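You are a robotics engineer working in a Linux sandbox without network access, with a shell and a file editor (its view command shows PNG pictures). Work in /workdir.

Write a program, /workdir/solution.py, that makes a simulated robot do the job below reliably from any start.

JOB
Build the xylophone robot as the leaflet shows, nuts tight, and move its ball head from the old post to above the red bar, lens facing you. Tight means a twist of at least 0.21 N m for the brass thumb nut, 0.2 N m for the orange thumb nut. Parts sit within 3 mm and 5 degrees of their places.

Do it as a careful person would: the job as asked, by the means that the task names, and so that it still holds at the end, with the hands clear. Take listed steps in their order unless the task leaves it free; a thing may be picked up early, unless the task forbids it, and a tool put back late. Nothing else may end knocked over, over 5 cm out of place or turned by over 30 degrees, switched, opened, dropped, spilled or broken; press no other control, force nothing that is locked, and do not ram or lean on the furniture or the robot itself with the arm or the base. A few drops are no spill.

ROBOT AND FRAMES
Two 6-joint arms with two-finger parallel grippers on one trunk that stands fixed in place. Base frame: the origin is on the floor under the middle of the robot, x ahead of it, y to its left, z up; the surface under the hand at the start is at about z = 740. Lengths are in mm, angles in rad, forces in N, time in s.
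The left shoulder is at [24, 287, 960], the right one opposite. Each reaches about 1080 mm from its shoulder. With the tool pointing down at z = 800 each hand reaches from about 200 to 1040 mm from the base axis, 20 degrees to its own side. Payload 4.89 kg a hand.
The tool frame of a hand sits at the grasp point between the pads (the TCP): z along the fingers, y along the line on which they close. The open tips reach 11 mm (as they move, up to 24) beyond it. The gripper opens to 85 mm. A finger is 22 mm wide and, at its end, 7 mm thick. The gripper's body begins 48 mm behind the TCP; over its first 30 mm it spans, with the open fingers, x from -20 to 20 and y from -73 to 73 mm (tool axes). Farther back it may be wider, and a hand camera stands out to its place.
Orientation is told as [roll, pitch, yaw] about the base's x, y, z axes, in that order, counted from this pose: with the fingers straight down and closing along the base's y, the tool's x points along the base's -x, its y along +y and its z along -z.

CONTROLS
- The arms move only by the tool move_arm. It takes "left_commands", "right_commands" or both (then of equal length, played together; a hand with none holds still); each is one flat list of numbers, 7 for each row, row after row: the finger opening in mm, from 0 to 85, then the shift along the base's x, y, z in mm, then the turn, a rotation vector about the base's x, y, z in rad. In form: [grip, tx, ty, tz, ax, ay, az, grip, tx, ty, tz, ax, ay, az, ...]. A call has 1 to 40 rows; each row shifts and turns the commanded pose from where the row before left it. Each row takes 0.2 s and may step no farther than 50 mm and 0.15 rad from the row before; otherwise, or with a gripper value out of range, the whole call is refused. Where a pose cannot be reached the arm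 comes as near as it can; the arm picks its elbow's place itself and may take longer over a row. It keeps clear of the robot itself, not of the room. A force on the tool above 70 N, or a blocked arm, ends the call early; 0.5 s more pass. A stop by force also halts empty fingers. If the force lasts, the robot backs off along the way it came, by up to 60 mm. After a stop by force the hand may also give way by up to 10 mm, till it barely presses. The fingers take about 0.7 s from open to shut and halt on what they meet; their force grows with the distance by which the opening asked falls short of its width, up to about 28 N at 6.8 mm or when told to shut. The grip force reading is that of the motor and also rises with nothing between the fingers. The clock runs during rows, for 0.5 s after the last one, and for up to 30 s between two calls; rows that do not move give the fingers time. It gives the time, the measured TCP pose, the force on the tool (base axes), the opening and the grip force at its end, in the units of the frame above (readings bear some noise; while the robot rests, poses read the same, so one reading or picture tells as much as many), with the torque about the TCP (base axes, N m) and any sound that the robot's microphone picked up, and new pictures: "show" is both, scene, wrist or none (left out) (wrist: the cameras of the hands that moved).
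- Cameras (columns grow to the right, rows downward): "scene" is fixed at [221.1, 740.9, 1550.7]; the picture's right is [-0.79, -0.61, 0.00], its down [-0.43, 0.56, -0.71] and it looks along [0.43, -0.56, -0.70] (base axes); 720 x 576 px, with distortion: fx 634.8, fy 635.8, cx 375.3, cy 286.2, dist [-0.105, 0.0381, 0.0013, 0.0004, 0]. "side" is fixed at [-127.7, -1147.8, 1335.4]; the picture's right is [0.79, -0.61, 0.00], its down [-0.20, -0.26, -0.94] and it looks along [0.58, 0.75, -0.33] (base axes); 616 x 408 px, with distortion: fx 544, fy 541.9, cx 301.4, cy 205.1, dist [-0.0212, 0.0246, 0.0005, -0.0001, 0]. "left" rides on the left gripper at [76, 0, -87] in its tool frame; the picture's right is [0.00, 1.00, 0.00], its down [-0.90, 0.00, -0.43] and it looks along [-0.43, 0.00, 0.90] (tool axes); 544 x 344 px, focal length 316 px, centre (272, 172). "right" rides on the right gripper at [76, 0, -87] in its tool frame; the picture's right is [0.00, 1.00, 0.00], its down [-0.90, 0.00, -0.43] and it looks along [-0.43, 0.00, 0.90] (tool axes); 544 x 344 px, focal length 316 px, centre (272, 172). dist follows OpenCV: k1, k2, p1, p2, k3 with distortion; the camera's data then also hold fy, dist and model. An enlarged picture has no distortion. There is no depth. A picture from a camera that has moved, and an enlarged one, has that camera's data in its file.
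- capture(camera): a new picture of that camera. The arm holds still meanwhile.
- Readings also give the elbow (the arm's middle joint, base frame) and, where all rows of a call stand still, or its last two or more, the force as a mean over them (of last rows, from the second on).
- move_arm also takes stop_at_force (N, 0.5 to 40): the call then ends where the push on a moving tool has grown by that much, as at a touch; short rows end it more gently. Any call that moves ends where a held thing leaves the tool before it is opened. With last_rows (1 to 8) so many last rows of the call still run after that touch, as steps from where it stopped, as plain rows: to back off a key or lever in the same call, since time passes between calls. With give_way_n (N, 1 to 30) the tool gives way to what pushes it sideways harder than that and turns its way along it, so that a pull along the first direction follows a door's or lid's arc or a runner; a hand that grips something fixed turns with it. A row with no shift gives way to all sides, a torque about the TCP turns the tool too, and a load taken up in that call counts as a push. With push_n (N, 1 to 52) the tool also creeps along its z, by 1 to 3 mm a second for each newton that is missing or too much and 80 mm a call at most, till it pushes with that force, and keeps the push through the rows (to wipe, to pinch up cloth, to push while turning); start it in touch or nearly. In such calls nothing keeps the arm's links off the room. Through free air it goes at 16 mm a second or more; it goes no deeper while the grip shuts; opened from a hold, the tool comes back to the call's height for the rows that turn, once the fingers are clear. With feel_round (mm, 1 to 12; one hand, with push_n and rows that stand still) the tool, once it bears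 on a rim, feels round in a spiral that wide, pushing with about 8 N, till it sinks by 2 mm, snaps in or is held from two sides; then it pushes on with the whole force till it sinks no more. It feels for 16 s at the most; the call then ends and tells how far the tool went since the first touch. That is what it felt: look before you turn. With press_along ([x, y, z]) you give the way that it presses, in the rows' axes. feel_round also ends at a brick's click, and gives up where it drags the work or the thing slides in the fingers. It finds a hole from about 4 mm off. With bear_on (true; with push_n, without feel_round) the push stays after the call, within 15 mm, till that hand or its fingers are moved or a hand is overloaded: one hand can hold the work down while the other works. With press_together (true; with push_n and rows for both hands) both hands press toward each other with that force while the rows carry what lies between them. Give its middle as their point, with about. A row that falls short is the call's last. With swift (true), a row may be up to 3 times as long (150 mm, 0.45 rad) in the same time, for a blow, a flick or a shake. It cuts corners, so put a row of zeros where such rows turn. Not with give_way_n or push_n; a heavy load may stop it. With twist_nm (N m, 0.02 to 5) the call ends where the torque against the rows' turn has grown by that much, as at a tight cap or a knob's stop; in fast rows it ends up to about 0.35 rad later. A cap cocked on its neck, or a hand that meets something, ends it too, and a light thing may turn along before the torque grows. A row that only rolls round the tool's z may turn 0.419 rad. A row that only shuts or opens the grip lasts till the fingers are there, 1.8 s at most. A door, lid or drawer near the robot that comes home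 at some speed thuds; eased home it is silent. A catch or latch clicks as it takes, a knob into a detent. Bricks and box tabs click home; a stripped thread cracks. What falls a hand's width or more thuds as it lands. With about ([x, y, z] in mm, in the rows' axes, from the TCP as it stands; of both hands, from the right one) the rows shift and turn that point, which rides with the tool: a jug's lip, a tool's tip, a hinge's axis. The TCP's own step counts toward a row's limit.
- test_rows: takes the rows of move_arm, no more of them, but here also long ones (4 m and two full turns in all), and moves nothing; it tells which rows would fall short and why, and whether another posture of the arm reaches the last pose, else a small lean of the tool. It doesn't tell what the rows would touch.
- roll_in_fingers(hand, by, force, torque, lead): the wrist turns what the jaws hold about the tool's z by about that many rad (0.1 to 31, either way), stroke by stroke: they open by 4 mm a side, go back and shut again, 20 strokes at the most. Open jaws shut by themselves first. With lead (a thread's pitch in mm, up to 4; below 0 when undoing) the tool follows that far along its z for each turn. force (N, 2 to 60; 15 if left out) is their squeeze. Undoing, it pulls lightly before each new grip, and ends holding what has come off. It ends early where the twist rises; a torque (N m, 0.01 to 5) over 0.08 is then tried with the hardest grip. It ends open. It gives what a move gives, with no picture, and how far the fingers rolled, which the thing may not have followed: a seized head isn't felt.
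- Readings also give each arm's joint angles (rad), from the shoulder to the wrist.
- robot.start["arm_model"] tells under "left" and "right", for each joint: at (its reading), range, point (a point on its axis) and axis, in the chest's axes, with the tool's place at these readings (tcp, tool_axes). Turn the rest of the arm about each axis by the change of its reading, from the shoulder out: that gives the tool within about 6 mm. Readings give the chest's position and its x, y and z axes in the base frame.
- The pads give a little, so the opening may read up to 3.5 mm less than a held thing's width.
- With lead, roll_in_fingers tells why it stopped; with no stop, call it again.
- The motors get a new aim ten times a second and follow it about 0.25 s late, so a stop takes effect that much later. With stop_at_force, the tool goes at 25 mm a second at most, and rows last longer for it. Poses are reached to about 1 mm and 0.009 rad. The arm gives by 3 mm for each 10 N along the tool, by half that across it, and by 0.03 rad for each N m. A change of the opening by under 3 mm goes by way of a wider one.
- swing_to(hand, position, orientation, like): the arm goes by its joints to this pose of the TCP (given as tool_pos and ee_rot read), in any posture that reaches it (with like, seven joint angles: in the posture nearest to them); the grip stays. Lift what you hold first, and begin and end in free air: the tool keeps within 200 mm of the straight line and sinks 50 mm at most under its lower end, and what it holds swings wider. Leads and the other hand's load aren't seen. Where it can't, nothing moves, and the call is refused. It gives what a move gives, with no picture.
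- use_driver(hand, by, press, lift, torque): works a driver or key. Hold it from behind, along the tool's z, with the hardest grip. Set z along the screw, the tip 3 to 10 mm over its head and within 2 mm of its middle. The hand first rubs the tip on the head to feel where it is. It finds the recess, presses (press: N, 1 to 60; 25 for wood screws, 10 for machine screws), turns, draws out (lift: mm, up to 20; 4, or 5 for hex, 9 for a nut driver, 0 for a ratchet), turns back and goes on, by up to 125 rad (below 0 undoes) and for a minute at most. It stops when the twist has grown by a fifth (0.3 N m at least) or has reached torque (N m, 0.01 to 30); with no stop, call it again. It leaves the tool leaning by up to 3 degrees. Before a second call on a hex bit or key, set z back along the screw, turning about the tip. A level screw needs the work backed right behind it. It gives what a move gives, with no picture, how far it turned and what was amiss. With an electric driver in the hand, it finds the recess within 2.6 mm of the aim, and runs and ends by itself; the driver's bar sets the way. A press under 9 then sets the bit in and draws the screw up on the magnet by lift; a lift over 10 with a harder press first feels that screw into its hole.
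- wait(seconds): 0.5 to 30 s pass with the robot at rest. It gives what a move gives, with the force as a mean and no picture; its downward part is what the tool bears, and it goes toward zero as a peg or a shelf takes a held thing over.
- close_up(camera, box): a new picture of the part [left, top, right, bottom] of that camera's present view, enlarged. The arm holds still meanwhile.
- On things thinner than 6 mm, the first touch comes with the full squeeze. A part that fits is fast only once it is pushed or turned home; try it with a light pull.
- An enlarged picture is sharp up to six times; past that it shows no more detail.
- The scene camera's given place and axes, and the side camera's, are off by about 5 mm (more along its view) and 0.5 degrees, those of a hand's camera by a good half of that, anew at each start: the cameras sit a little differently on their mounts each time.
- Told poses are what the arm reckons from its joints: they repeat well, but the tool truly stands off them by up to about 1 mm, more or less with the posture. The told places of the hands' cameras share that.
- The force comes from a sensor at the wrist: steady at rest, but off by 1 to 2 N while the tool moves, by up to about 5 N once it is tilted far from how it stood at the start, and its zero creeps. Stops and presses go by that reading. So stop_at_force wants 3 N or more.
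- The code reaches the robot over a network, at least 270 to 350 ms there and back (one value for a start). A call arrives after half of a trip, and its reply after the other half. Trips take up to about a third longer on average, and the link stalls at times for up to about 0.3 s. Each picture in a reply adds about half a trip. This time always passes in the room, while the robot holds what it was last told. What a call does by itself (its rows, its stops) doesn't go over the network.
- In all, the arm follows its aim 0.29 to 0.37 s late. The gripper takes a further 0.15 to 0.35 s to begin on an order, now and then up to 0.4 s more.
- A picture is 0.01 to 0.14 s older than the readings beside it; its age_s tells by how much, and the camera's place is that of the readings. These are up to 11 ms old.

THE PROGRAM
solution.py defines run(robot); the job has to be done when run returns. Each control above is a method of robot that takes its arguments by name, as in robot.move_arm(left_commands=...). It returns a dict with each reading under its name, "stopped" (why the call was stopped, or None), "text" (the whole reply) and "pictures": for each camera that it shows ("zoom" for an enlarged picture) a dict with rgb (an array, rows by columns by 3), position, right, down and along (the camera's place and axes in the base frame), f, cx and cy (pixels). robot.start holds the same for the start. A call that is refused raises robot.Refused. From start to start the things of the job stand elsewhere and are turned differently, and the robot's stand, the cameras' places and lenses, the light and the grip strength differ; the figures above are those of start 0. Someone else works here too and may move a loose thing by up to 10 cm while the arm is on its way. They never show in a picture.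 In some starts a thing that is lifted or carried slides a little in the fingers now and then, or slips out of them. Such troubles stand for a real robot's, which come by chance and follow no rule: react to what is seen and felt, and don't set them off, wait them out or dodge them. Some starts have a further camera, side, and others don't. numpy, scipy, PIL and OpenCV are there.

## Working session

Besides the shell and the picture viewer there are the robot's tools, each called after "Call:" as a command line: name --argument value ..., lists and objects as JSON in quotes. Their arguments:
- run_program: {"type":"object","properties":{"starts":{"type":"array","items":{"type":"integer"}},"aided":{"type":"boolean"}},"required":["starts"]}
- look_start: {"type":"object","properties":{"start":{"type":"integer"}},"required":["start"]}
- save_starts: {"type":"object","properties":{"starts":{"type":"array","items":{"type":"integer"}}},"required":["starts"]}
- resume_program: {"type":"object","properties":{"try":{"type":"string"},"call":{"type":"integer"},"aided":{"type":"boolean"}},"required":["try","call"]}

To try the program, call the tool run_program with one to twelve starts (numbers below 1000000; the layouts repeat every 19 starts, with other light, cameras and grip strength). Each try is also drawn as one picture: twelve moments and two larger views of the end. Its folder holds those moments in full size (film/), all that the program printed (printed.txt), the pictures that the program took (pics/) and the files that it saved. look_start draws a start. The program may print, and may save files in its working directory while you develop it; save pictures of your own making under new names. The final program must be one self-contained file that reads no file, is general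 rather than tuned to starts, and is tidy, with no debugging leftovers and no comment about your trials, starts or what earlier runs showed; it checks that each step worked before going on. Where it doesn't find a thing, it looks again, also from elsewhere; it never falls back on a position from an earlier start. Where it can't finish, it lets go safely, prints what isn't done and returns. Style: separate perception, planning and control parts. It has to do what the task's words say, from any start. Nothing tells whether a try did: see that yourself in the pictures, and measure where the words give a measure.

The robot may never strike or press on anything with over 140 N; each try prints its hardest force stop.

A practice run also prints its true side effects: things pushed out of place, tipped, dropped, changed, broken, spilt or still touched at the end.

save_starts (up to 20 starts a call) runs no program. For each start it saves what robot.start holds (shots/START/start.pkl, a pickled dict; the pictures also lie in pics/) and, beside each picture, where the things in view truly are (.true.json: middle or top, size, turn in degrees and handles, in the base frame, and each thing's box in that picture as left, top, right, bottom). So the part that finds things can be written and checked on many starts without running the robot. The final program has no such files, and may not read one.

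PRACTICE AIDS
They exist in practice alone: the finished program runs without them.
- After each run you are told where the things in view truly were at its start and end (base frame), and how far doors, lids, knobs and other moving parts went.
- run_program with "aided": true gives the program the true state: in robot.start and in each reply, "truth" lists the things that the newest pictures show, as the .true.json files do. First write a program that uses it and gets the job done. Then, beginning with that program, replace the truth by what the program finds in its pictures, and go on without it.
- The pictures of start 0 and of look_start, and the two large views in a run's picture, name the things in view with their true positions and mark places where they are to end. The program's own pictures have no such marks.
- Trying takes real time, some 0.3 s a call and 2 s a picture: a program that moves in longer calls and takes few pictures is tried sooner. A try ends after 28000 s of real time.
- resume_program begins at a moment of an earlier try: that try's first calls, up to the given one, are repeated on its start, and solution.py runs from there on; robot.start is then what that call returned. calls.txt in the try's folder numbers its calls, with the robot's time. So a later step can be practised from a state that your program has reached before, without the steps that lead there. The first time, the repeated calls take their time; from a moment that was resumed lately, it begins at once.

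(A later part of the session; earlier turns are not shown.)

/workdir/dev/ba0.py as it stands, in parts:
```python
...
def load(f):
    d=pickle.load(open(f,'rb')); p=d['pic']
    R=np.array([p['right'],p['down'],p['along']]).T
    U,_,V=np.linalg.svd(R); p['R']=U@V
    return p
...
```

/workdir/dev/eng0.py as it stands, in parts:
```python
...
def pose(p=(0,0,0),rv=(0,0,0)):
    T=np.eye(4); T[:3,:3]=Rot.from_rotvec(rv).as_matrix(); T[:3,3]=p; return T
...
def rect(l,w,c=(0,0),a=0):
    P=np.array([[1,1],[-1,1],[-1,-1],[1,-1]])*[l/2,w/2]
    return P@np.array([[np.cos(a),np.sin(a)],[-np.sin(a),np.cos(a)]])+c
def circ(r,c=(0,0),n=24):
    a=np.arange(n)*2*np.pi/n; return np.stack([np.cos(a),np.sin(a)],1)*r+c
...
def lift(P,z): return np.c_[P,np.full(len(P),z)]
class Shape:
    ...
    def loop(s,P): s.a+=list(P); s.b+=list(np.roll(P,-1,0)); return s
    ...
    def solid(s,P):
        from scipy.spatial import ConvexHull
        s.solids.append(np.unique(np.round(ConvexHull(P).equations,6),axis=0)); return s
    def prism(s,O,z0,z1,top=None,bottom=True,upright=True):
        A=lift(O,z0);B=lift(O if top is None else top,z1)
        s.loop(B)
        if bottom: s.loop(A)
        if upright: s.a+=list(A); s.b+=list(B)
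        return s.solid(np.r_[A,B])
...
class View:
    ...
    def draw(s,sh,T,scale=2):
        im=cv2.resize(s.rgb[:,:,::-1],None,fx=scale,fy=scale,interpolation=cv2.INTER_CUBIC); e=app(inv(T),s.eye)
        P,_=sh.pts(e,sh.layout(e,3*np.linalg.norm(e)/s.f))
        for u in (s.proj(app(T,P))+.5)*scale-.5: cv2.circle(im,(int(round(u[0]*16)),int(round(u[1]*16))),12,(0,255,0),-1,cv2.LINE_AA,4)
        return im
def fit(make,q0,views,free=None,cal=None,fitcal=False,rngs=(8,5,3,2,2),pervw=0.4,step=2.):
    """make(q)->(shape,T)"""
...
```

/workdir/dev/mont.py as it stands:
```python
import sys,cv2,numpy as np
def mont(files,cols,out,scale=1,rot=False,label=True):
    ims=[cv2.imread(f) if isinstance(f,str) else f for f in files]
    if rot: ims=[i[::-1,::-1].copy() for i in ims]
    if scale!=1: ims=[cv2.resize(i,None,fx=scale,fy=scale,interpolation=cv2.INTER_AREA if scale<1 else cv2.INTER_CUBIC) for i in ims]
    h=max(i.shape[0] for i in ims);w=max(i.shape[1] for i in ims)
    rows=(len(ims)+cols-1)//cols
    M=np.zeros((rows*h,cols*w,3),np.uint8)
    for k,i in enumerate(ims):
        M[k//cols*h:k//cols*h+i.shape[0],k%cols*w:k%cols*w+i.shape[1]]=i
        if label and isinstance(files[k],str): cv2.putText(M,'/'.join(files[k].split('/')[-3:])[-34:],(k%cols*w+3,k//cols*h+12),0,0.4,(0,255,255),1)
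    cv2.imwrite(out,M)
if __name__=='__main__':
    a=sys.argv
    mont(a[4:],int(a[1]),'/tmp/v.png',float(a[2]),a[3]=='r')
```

View /tmp/v.png

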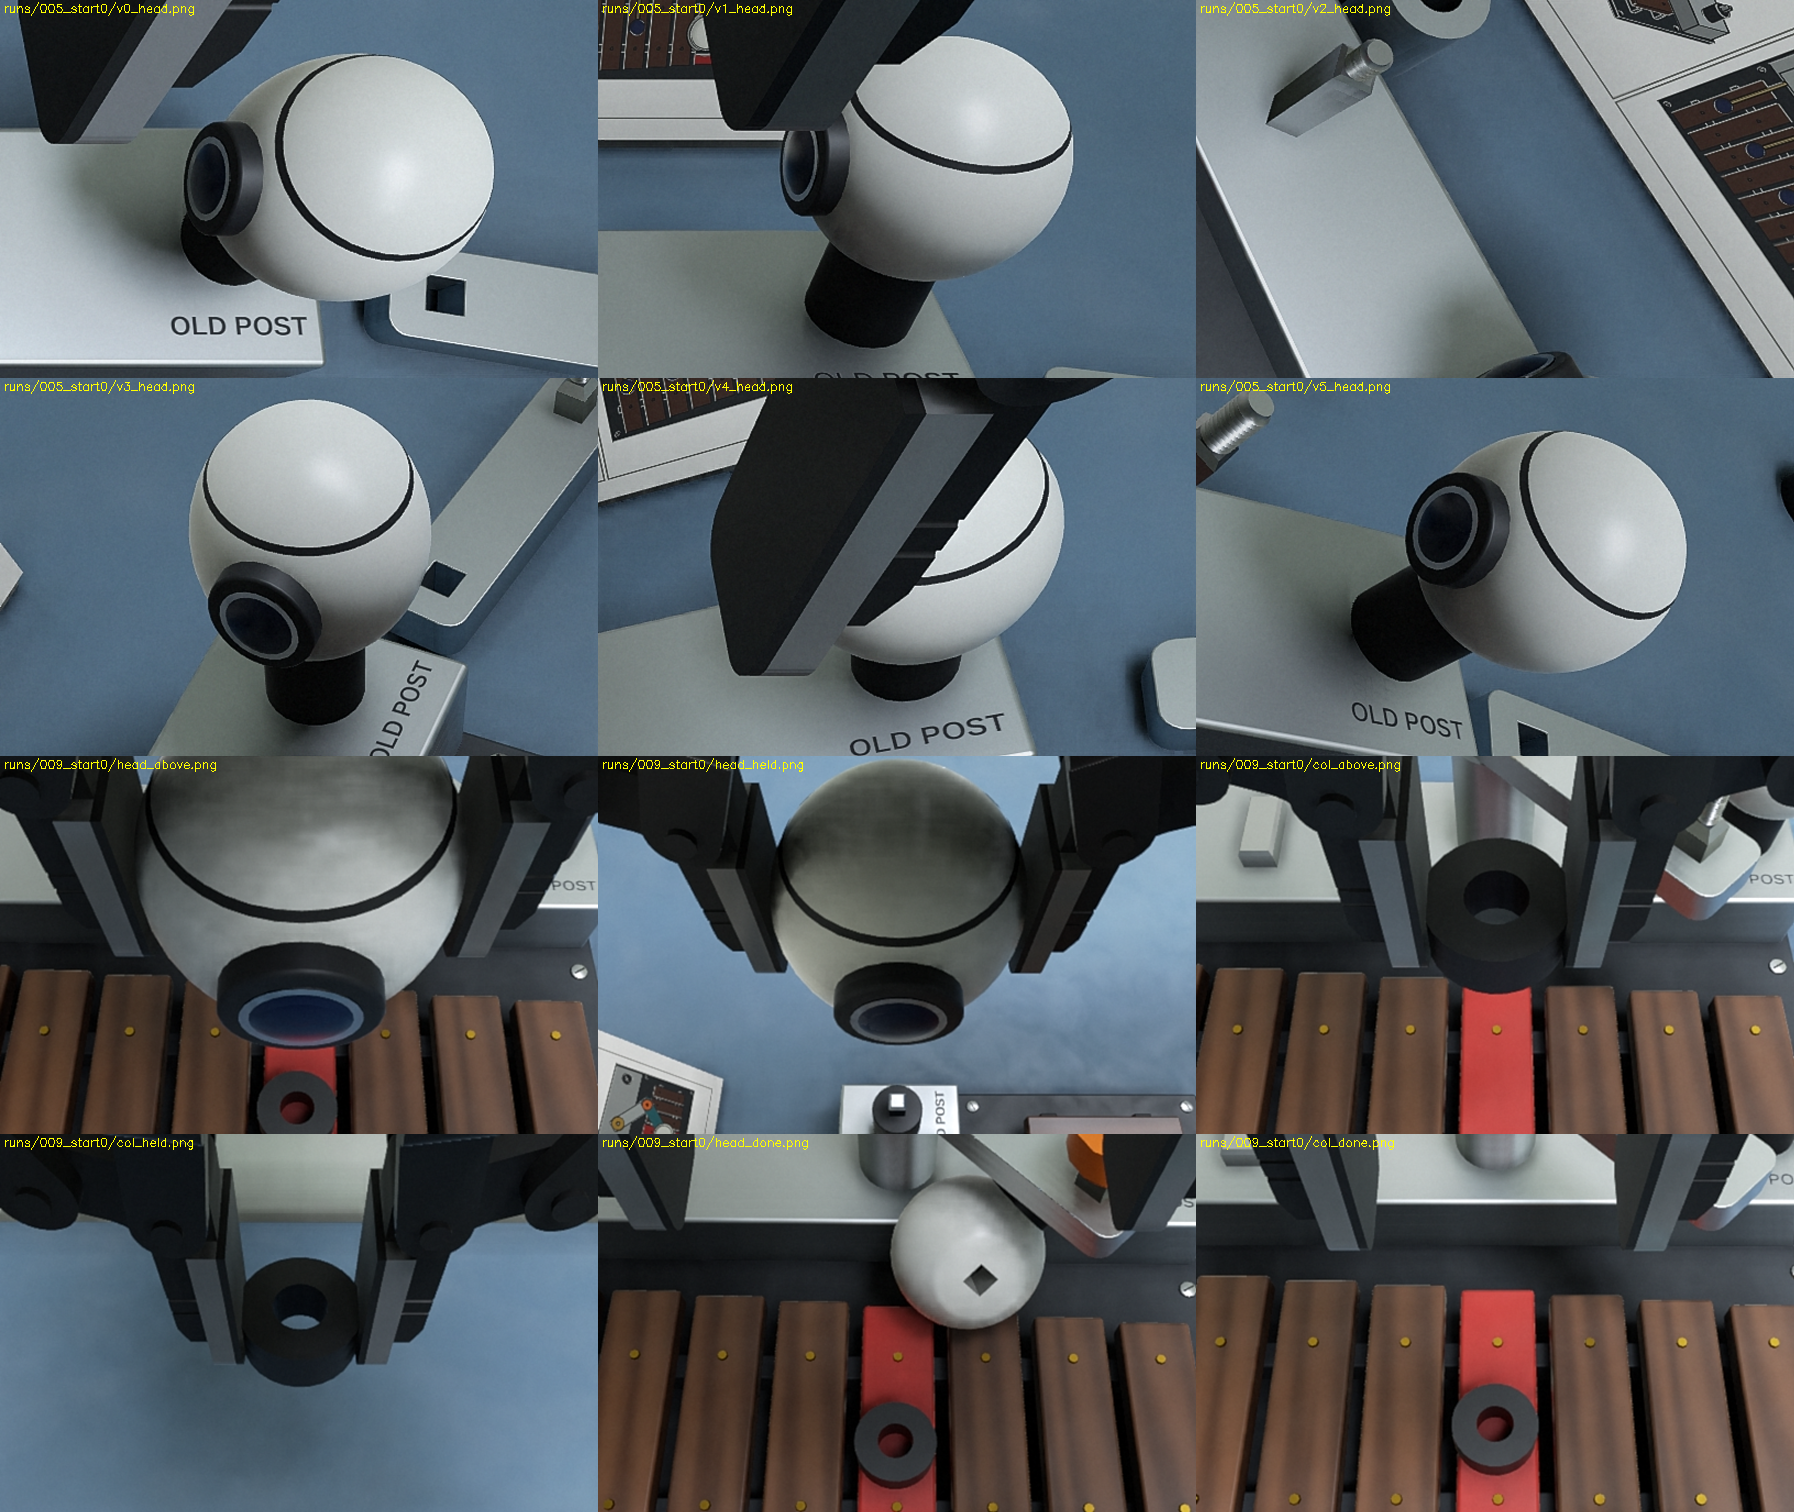

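```bash
cd /workdir; cat > dev/m6.py <<'E'
import sys; sys.path.insert(0,'dev')
from eng0 import *
from mont import mont
CL=pickle.load(open('dev/base_left.pkl','rb'))[1]; CR=pickle.load(open('dev/base_right.pkl','rb'))[1]
O=lambda q:type('o',(),q)
out=[]
def ringx(r,x,n=32): C=circ(r,n=n); return np.c_[np.full(n,x),C[:,0],C[:,1]]
def head(q):
    g=O(q); s=Shape(); s.balls.append((np.zeros(3),g.r))
    for z in(g.z1,g.z2): s.loop(lift(circ(np.sqrt(g.r**2-z*z)+0.3,n=48),z))
    xb=np.sqrt(g.r**2-g.lr**2)
    s.loop(ringx(g.lr,xb+0.1)).loop(ringx(g.l1,g.lx)).loop(ringx(g.l2,g.lx))
    s.tubes.append((np.array([xb,0,0]),np.array([g.lx-1.5,0,0]),g.lr)); s.solid(np.r_[ringx(g.lr,xb),ringx(g.lr,g.lx-0.5)])
    return s,pose((g.x,g.y,g.z),(0,0,g.yaw))
vs=[View(f'runs/005_start0/v{i}_head.pkl',CL) for i in (0,1,3,5,6)]
q=dict(x=740.3,y=-221,z=828.6,yaw=np.pi/2,r=27.85,z1=16,z2=17.5,lr=12.5,l1=8.5,l2=7.3,lx=30.5)
q,sh,T,_=fit(head,q,vs,cal=CL,rngs=(8,5,3,2,2),step=1.5); out+=[v.draw(sh,T,1) for v in vs]
def rack(q):
    g=O(q); s=Shape()
    s.prism(rect(g.w1,g.l,(g.d/2,0)),0,g.h1); s.prism(rect(g.w2,g.l,(-g.d/2,0)),0,g.h2)
    for k in(-1,1): s.prism(rect(g.d-g.w1,g.cw,(0,k*g.cy)),0,g.ch,bottom=False,upright=False)
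    return s,pose((g.x,g.y,739.6),(0,0,g.yaw))
vs=[View(f'runs/006_start0/mal{i}_full.pkl',CL) for i in (0,1,2)]+[View(f'runs/006_start0/sol{i}_full.pkl',CL) for i in (0,1)]
q=dict(x=658.5,y=276.7,yaw=-0.035,w1=10,w2=10,l=168,d=78,h1=14,h2=14,cw=10,cy=31,ch=5)
q,sh,T,_=fit(rack,q,vs,cal=CL,rngs=(6,4,3,2,2),step=3); out+=[v.draw(sh,T,1) for v in vs[:4]]
mont(out,3,'/tmp/v.png',1.1)
E
python3 dev/m6.py; cp /tmp/v.png /tmp/v1.png; python3 dev/mont.py 3 1.1 r runs/005_start0/v{0,1,2,3,4,5,6}_full.png runs/006_start0/mal{0_z,1_tip}.png
```

```text
res 0.23 1867 {'x': 740.478, 'y': -221.216, 'z': 829.413, 'yaw': 1.574, 'r': 27.945, 'z1': 15.609, 'z2': 16.996, 'lr': 13.042, 'l1': 9.089, 'l2': 8.858, 'lx': 31.045} cal [-0.1598 -0.1293  1.5538 -0.0024  0.0082 -0.0043] maxview 0.39
res 0.22 1722 {'x': 658.305, 'y': 276.065, 'yaw': -0.037, 'w1': 9.75, 'w2': 9.697, 'l': 169.419, 'd': 79.958, 'h1': 16.317, 'h2': 16.398, 'cw': 9.283, 'cy': 30.775, 'ch': 2.413} cal [-0.1598 -0.1293  1.5538 -0.0024  0.0082 -0.0043] maxview 0.06
```

View /tmp/v1.png

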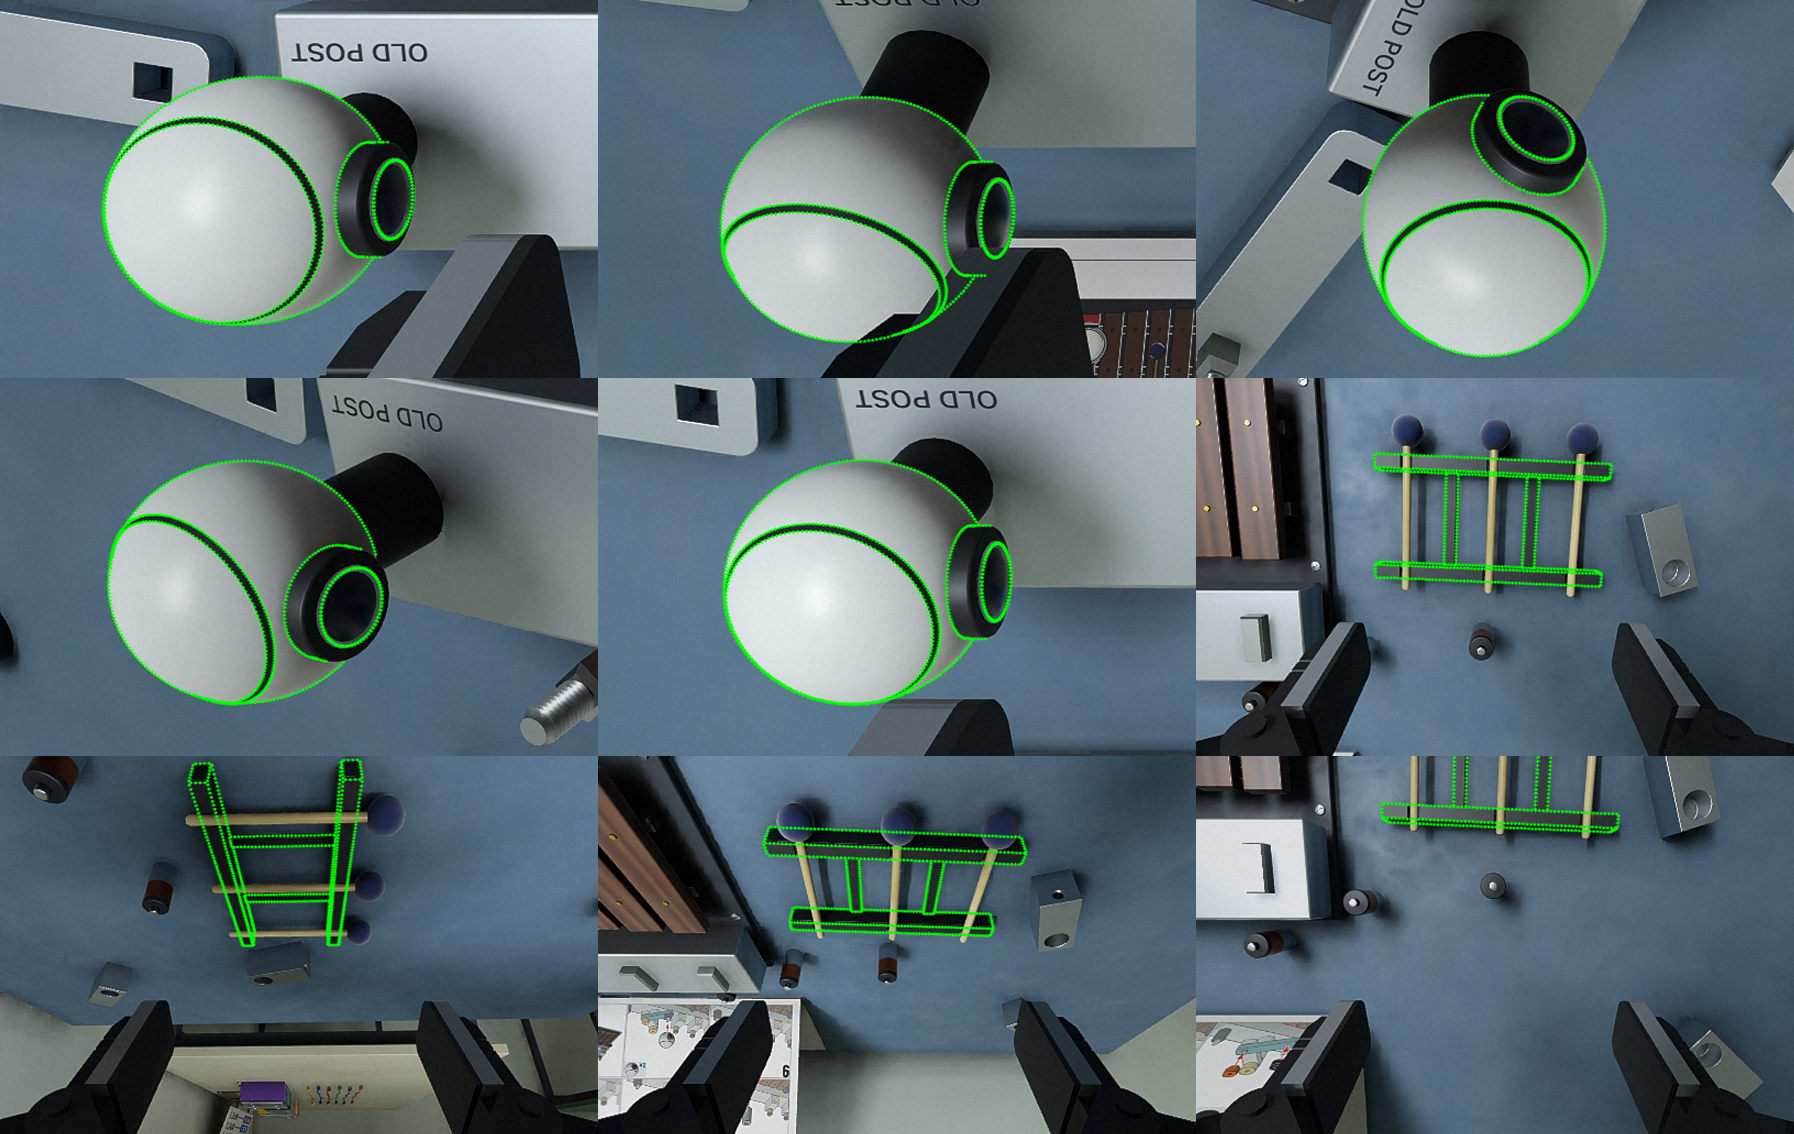

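View /tmp/v.png

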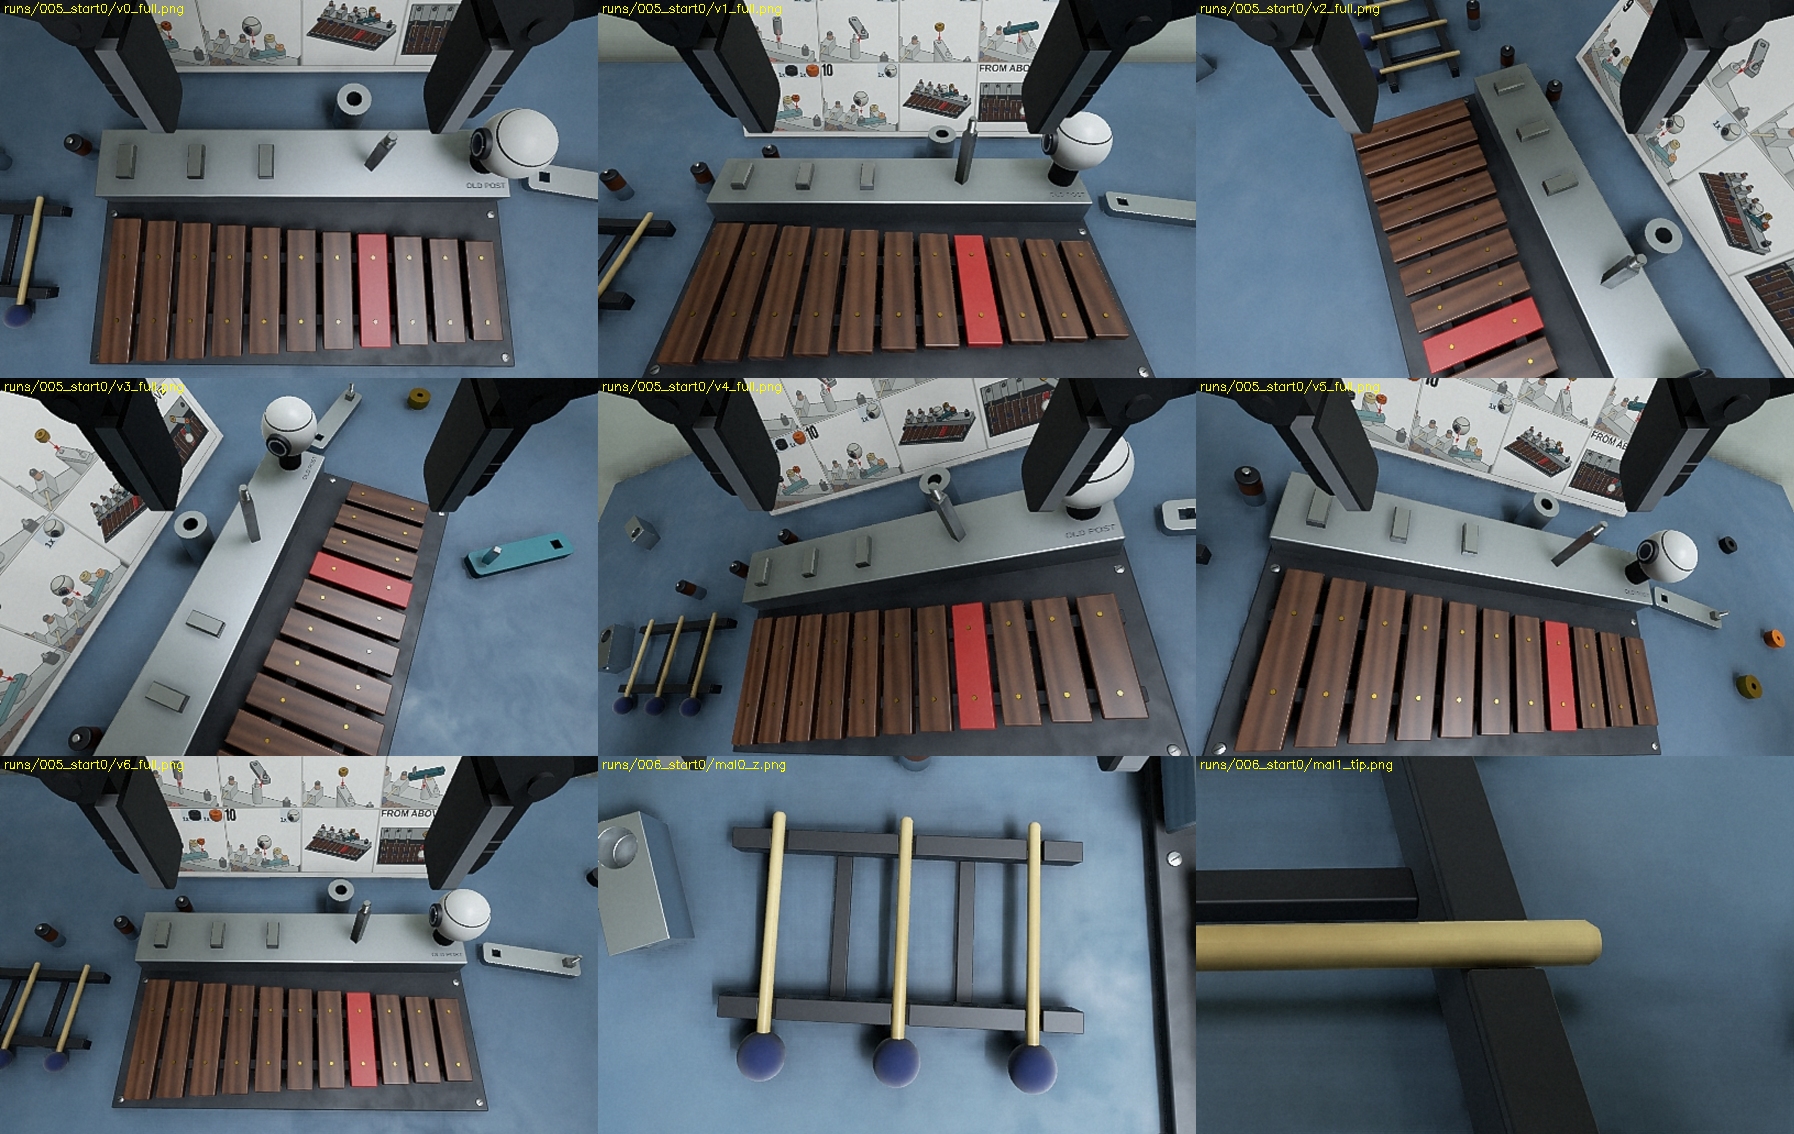

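```bash
cd /workdir; python3 dev/mont.py 4 0.66 n shots/{0,1,2,3,4,5,6,7,8,9,10,11}/pics/000_scene.png; cat > /tmp/l.py <<'E'
import pickle,numpy as np,cv2
from scipy.optimize import least_squares
p=pickle.load(open('shots/0/start.pkl','rb'))['pictures']['scene']
K=np.array([[p['f'],0,p['cx']],[0,p['fy'],p['cy']],[0,0,1]]);R=np.array([p['right'],p['down'],p['along']])
def pr(P): return cv2.projectPoints((P-p['position'])@R.T,np.zeros(3),np.zeros(3),K,p['dist'])[0][:,0]
def m(q):
    x,y,a,W,H,l,d=q; c,s=np.cos(a),np.sin(a)
    P=np.array([[0,W/2,0],[H*np.sin(l),W/2,H*np.cos(l)],[H*np.sin(l),-W/2,H*np.cos(l)],[0,-W/2,0],[d,W/2,0]])
    return P@np.array([[c,s,0],[-s,c,0],[0,0,1]])+[x,y,740]
U=np.array([[296,274],[218,123],[372,42],[424,171],[226,235]])
r=least_squares(lambda q:(pr(m(q))-U).ravel(),[840,-50,0,415,280,.4,200]);print(r.x,r.fun);print(m(r.x))
E
python3 /tmp/l.py
```

```text
[ 8.59236272e+02 -5.54015630e+01 -1.55932786e-03  4.20893430e+02
  3.02285989e+02  5.10948968e-01  1.88811182e+02] [-0.42903105  0.12595973  0.24964219  0.90350234 -0.34744992 -1.06928385
  0.15950074  0.52318819  0.37440133 -0.6506282 ]
[[ 859.56442769  155.04489621  740.        ]
 [1007.38367878  154.81439734 1003.67827986]
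 [1006.72736819 -266.07852101 1003.67827986]
 [ 858.9081171  -265.84802215  740.        ]
 [1048.37537985  154.75047779  740.        ]]
```

View /tmp/v.png

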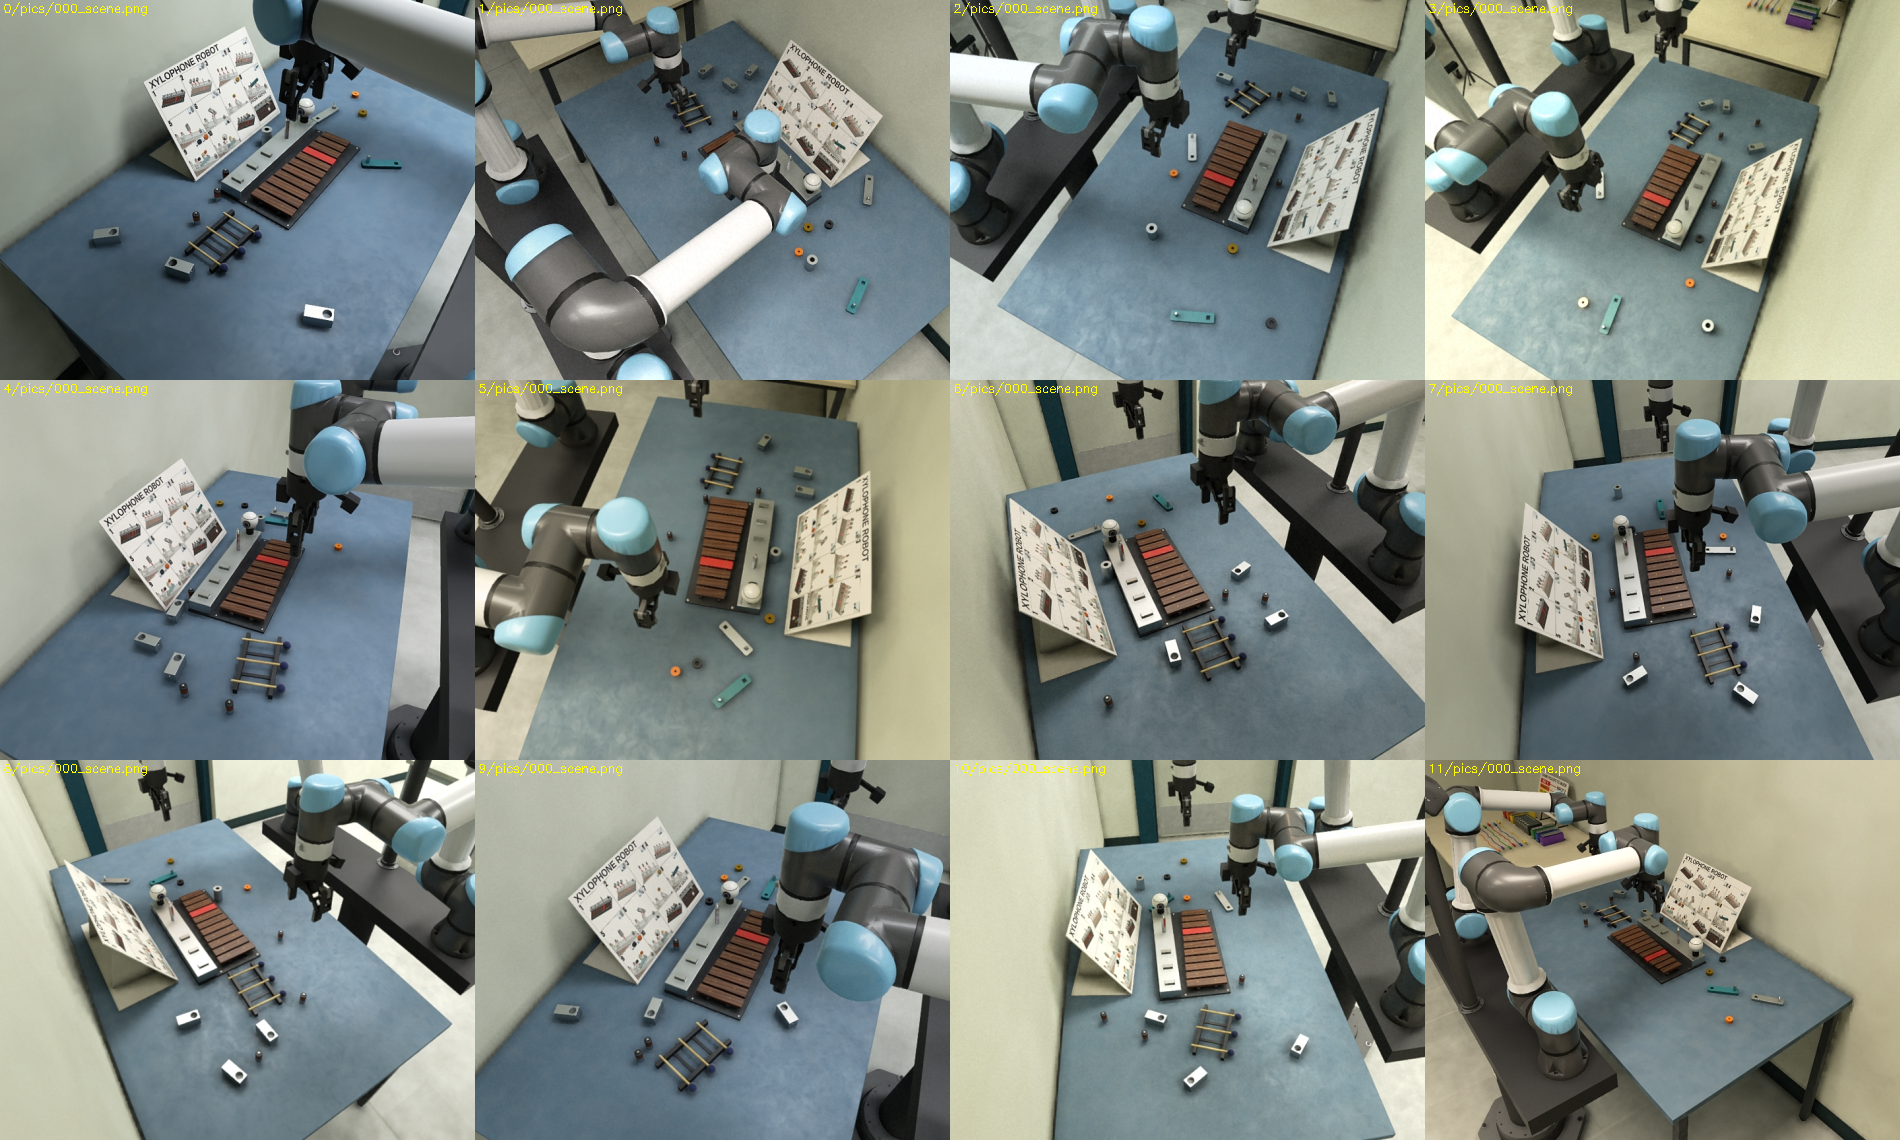

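```bash
cd /workdir; python3 - <<'E'
import pickle,numpy as np
from scipy.spatial.transform import Rotation as Rot
for h in('left','right'):
  M=[]
  for s in range(19):
    d=pickle.load(open(f'shots/{s}/start.pkl','rb')); p=d['pictures'][h]
    R=Rot.from_euler('xyz',d[h+'_ee_rot']).as_matrix()@np.diag([-1,1,-1])
    C=np.array([p['right'],p['down'],p['along']]).T
    M.append(np.r_[R.T@(p['position']-np.array(d[h+'_tool_pos'])),(R.T@C)[:,2],(R.T@C)[:,0]])
  M=np.array(M); print(np.round(M.mean(0),4),np.round(M.std(0),4))
E
grep -h "commanded pose" runs/00*/printed.txt | head -3 | cut -c1-700; python3 dev/mont.py 3 1.1 r runs/007_start0/gfront{6,30,85}.png runs/007_start0/gown{6,30,60}.png runs/007_start0/gside.png runs/008_start0/{car_under,mal_before}.png
```

```text
[ 7.63044e+01 -6.27000e-02 -8.63662e+01 -4.30100e-01 -1.00000e-04
  9.02800e-01 -0.00000e+00  1.00000e+00  1.00000e-04] [0.1396 0.2257 0.1938 0.0012 0.0009 0.0006 0.0009 0.     0.001 ]
[ 7.64849e+01  1.75400e-01 -8.64985e+01 -4.30400e-01  1.00000e-04
  9.02600e-01  3.00000e-04  1.00000e+00  1.00000e-04] [6.699e-01 6.068e-01 1.892e-01 1.100e-03 1.100e-03 5.000e-04 1.000e-03
 0.000e+00 1.200e-03]
go None [  0.   0. -20.] {'stop_at_force': 6} left 31.3 p [738.2, 115.5, 811.8] r [0.0, -0.002, -0.002] F [-0.5, 0.7, 1.7] M [-0.11, -0.04, 0.02] w 28.1 27.4 stop stopped in row 7 (left hand): the force on the tool changed by as much as was asked; the commanded pose now lies on the row's line, as far along as the tool got {'stopped in row 7 (left hand)': "the force on the tool changed by as much as was asked; the commanded pose now lies on the row's line, as far along as the tool got"}
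    TEXT ["stopped in row 7 (left hand): the force on the tool changed by as much as was asked; the commanded pose now lies on the row's line, as far along as the tool got"]
go None [0. 0. 6.] {'stop_at_force': 5} left 43.3 p [739.3, 115.3, 803.7] r [0.0, 0.0, -0.002] F [-0.4, 0.3, 1.6] M [-0.1, -0.15, 0.03] w 28.1 27.7 stop stopped in row 3 (left hand): the force on the tool changed by as much as was asked; the commanded pose now lies on the row's line, as far along as the tool got {'stopped in row 3 (left hand)': "the force on the tool changed by as much as was asked; the commanded pose now lies on the row's line, as far along as the tool got"}
```

View /tmp/v.png

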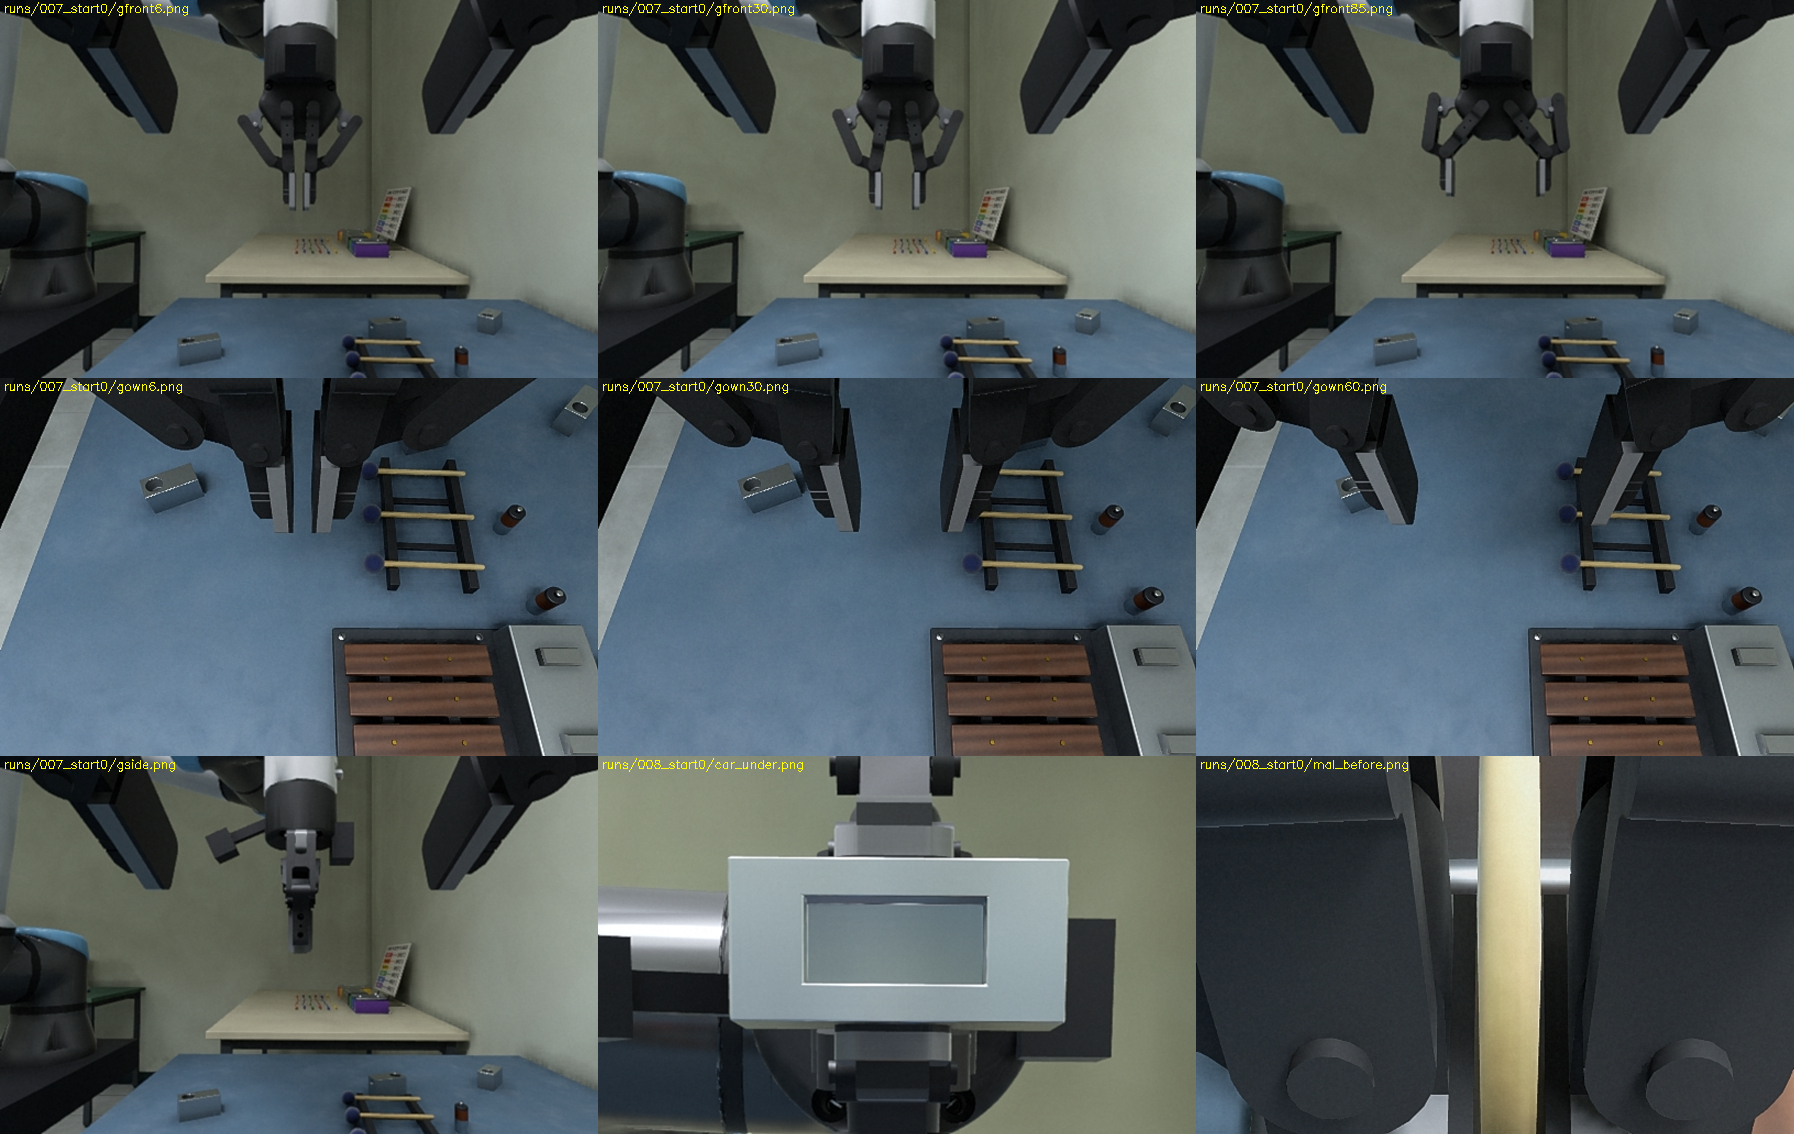

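```bash
cd /workdir; df -h . | tail -1; du -sh runs/009_start0 runs/009_start0/*/ ; ls runs/009_start0/pics | head -12; cat runs/009_start0/pics/$(ls runs/009_start0/pics | grep zoom.json | head -1); echo; grep -n "roll" runs/009_start0/printed.txt | cut -c1-420 | head -8; ls pics | head
```

```text
/dev/vda        252G  1.8G   80G   3% /
26M	runs/009_start0
000_left.json
000_left.png
000_right.json
000_right.png
000_scene.json
000_scene.png
000_side.json
000_side.png
009_zoom.json
009_zoom.png
014_zoom.json
014_zoom.png
{"position": [719.9, -97.6, 1026.1], "right": [-0.001, 1.0, -0.0008], "down": [0.9027, 0.0013, 0.4302], "along": [0.4302, -0.0003, -0.9027], "f": 494.1, "cx": 272.0, "cy": 85.8, "age_s": 0.091}
48:roll right 160.0 p [735.8, -116.1, 878.4] r [0.004, -0.009, -2.451] F [0.1, 0.2, 0.2] M [-0.02, 0.03, 0.01] w 42.0 0.1 stop None {'fingers rolled': 18.151, 'strokes': 7}
49:    TEXT ['fingers rolled: 18.151', 'strokes: 7']
50:roll right 226.8 p [735.8, -116.6, 875.0] r [0.009, -0.007, -2.435] F [0.0, 0.4, 0.2] M [-0.05, 0.01, 0.0] w 42.0 0.1 stop None {'fingers rolled': 15.708, 'strokes': 6}
51:    TEXT ['fingers rolled: 15.708', 'strokes: 6']
52:roll right 275.4 p [736.3, -115.7, 874.2] r [-0.005, -0.003, 0.185] F [0.0, 0.1, -0.1] M [0.0, 0.03, -0.01] w 42.4 0.1 stop the twist at the wrist rose to the torque asked for {'fingers rolled': 6.615, 'strokes': 5}
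53:    TEXT ['fingers rolled: 6.615', 'strokes: 5', 'stopped: the twist at the wrist rose to the torque asked for']
102:roll right 434.3 p [674.9, -175.2, 892.5] r [0.01, 0.002, -2.437] F [0.5, 0.0, 0.1] M [0.02, 0.08, 0.01] w 39.6 0.1 stop None {'fingers rolled': 18.151, 'strokes': 7}
103:    TEXT ['fingers rolled: 18.151', 'strokes: 7']
```

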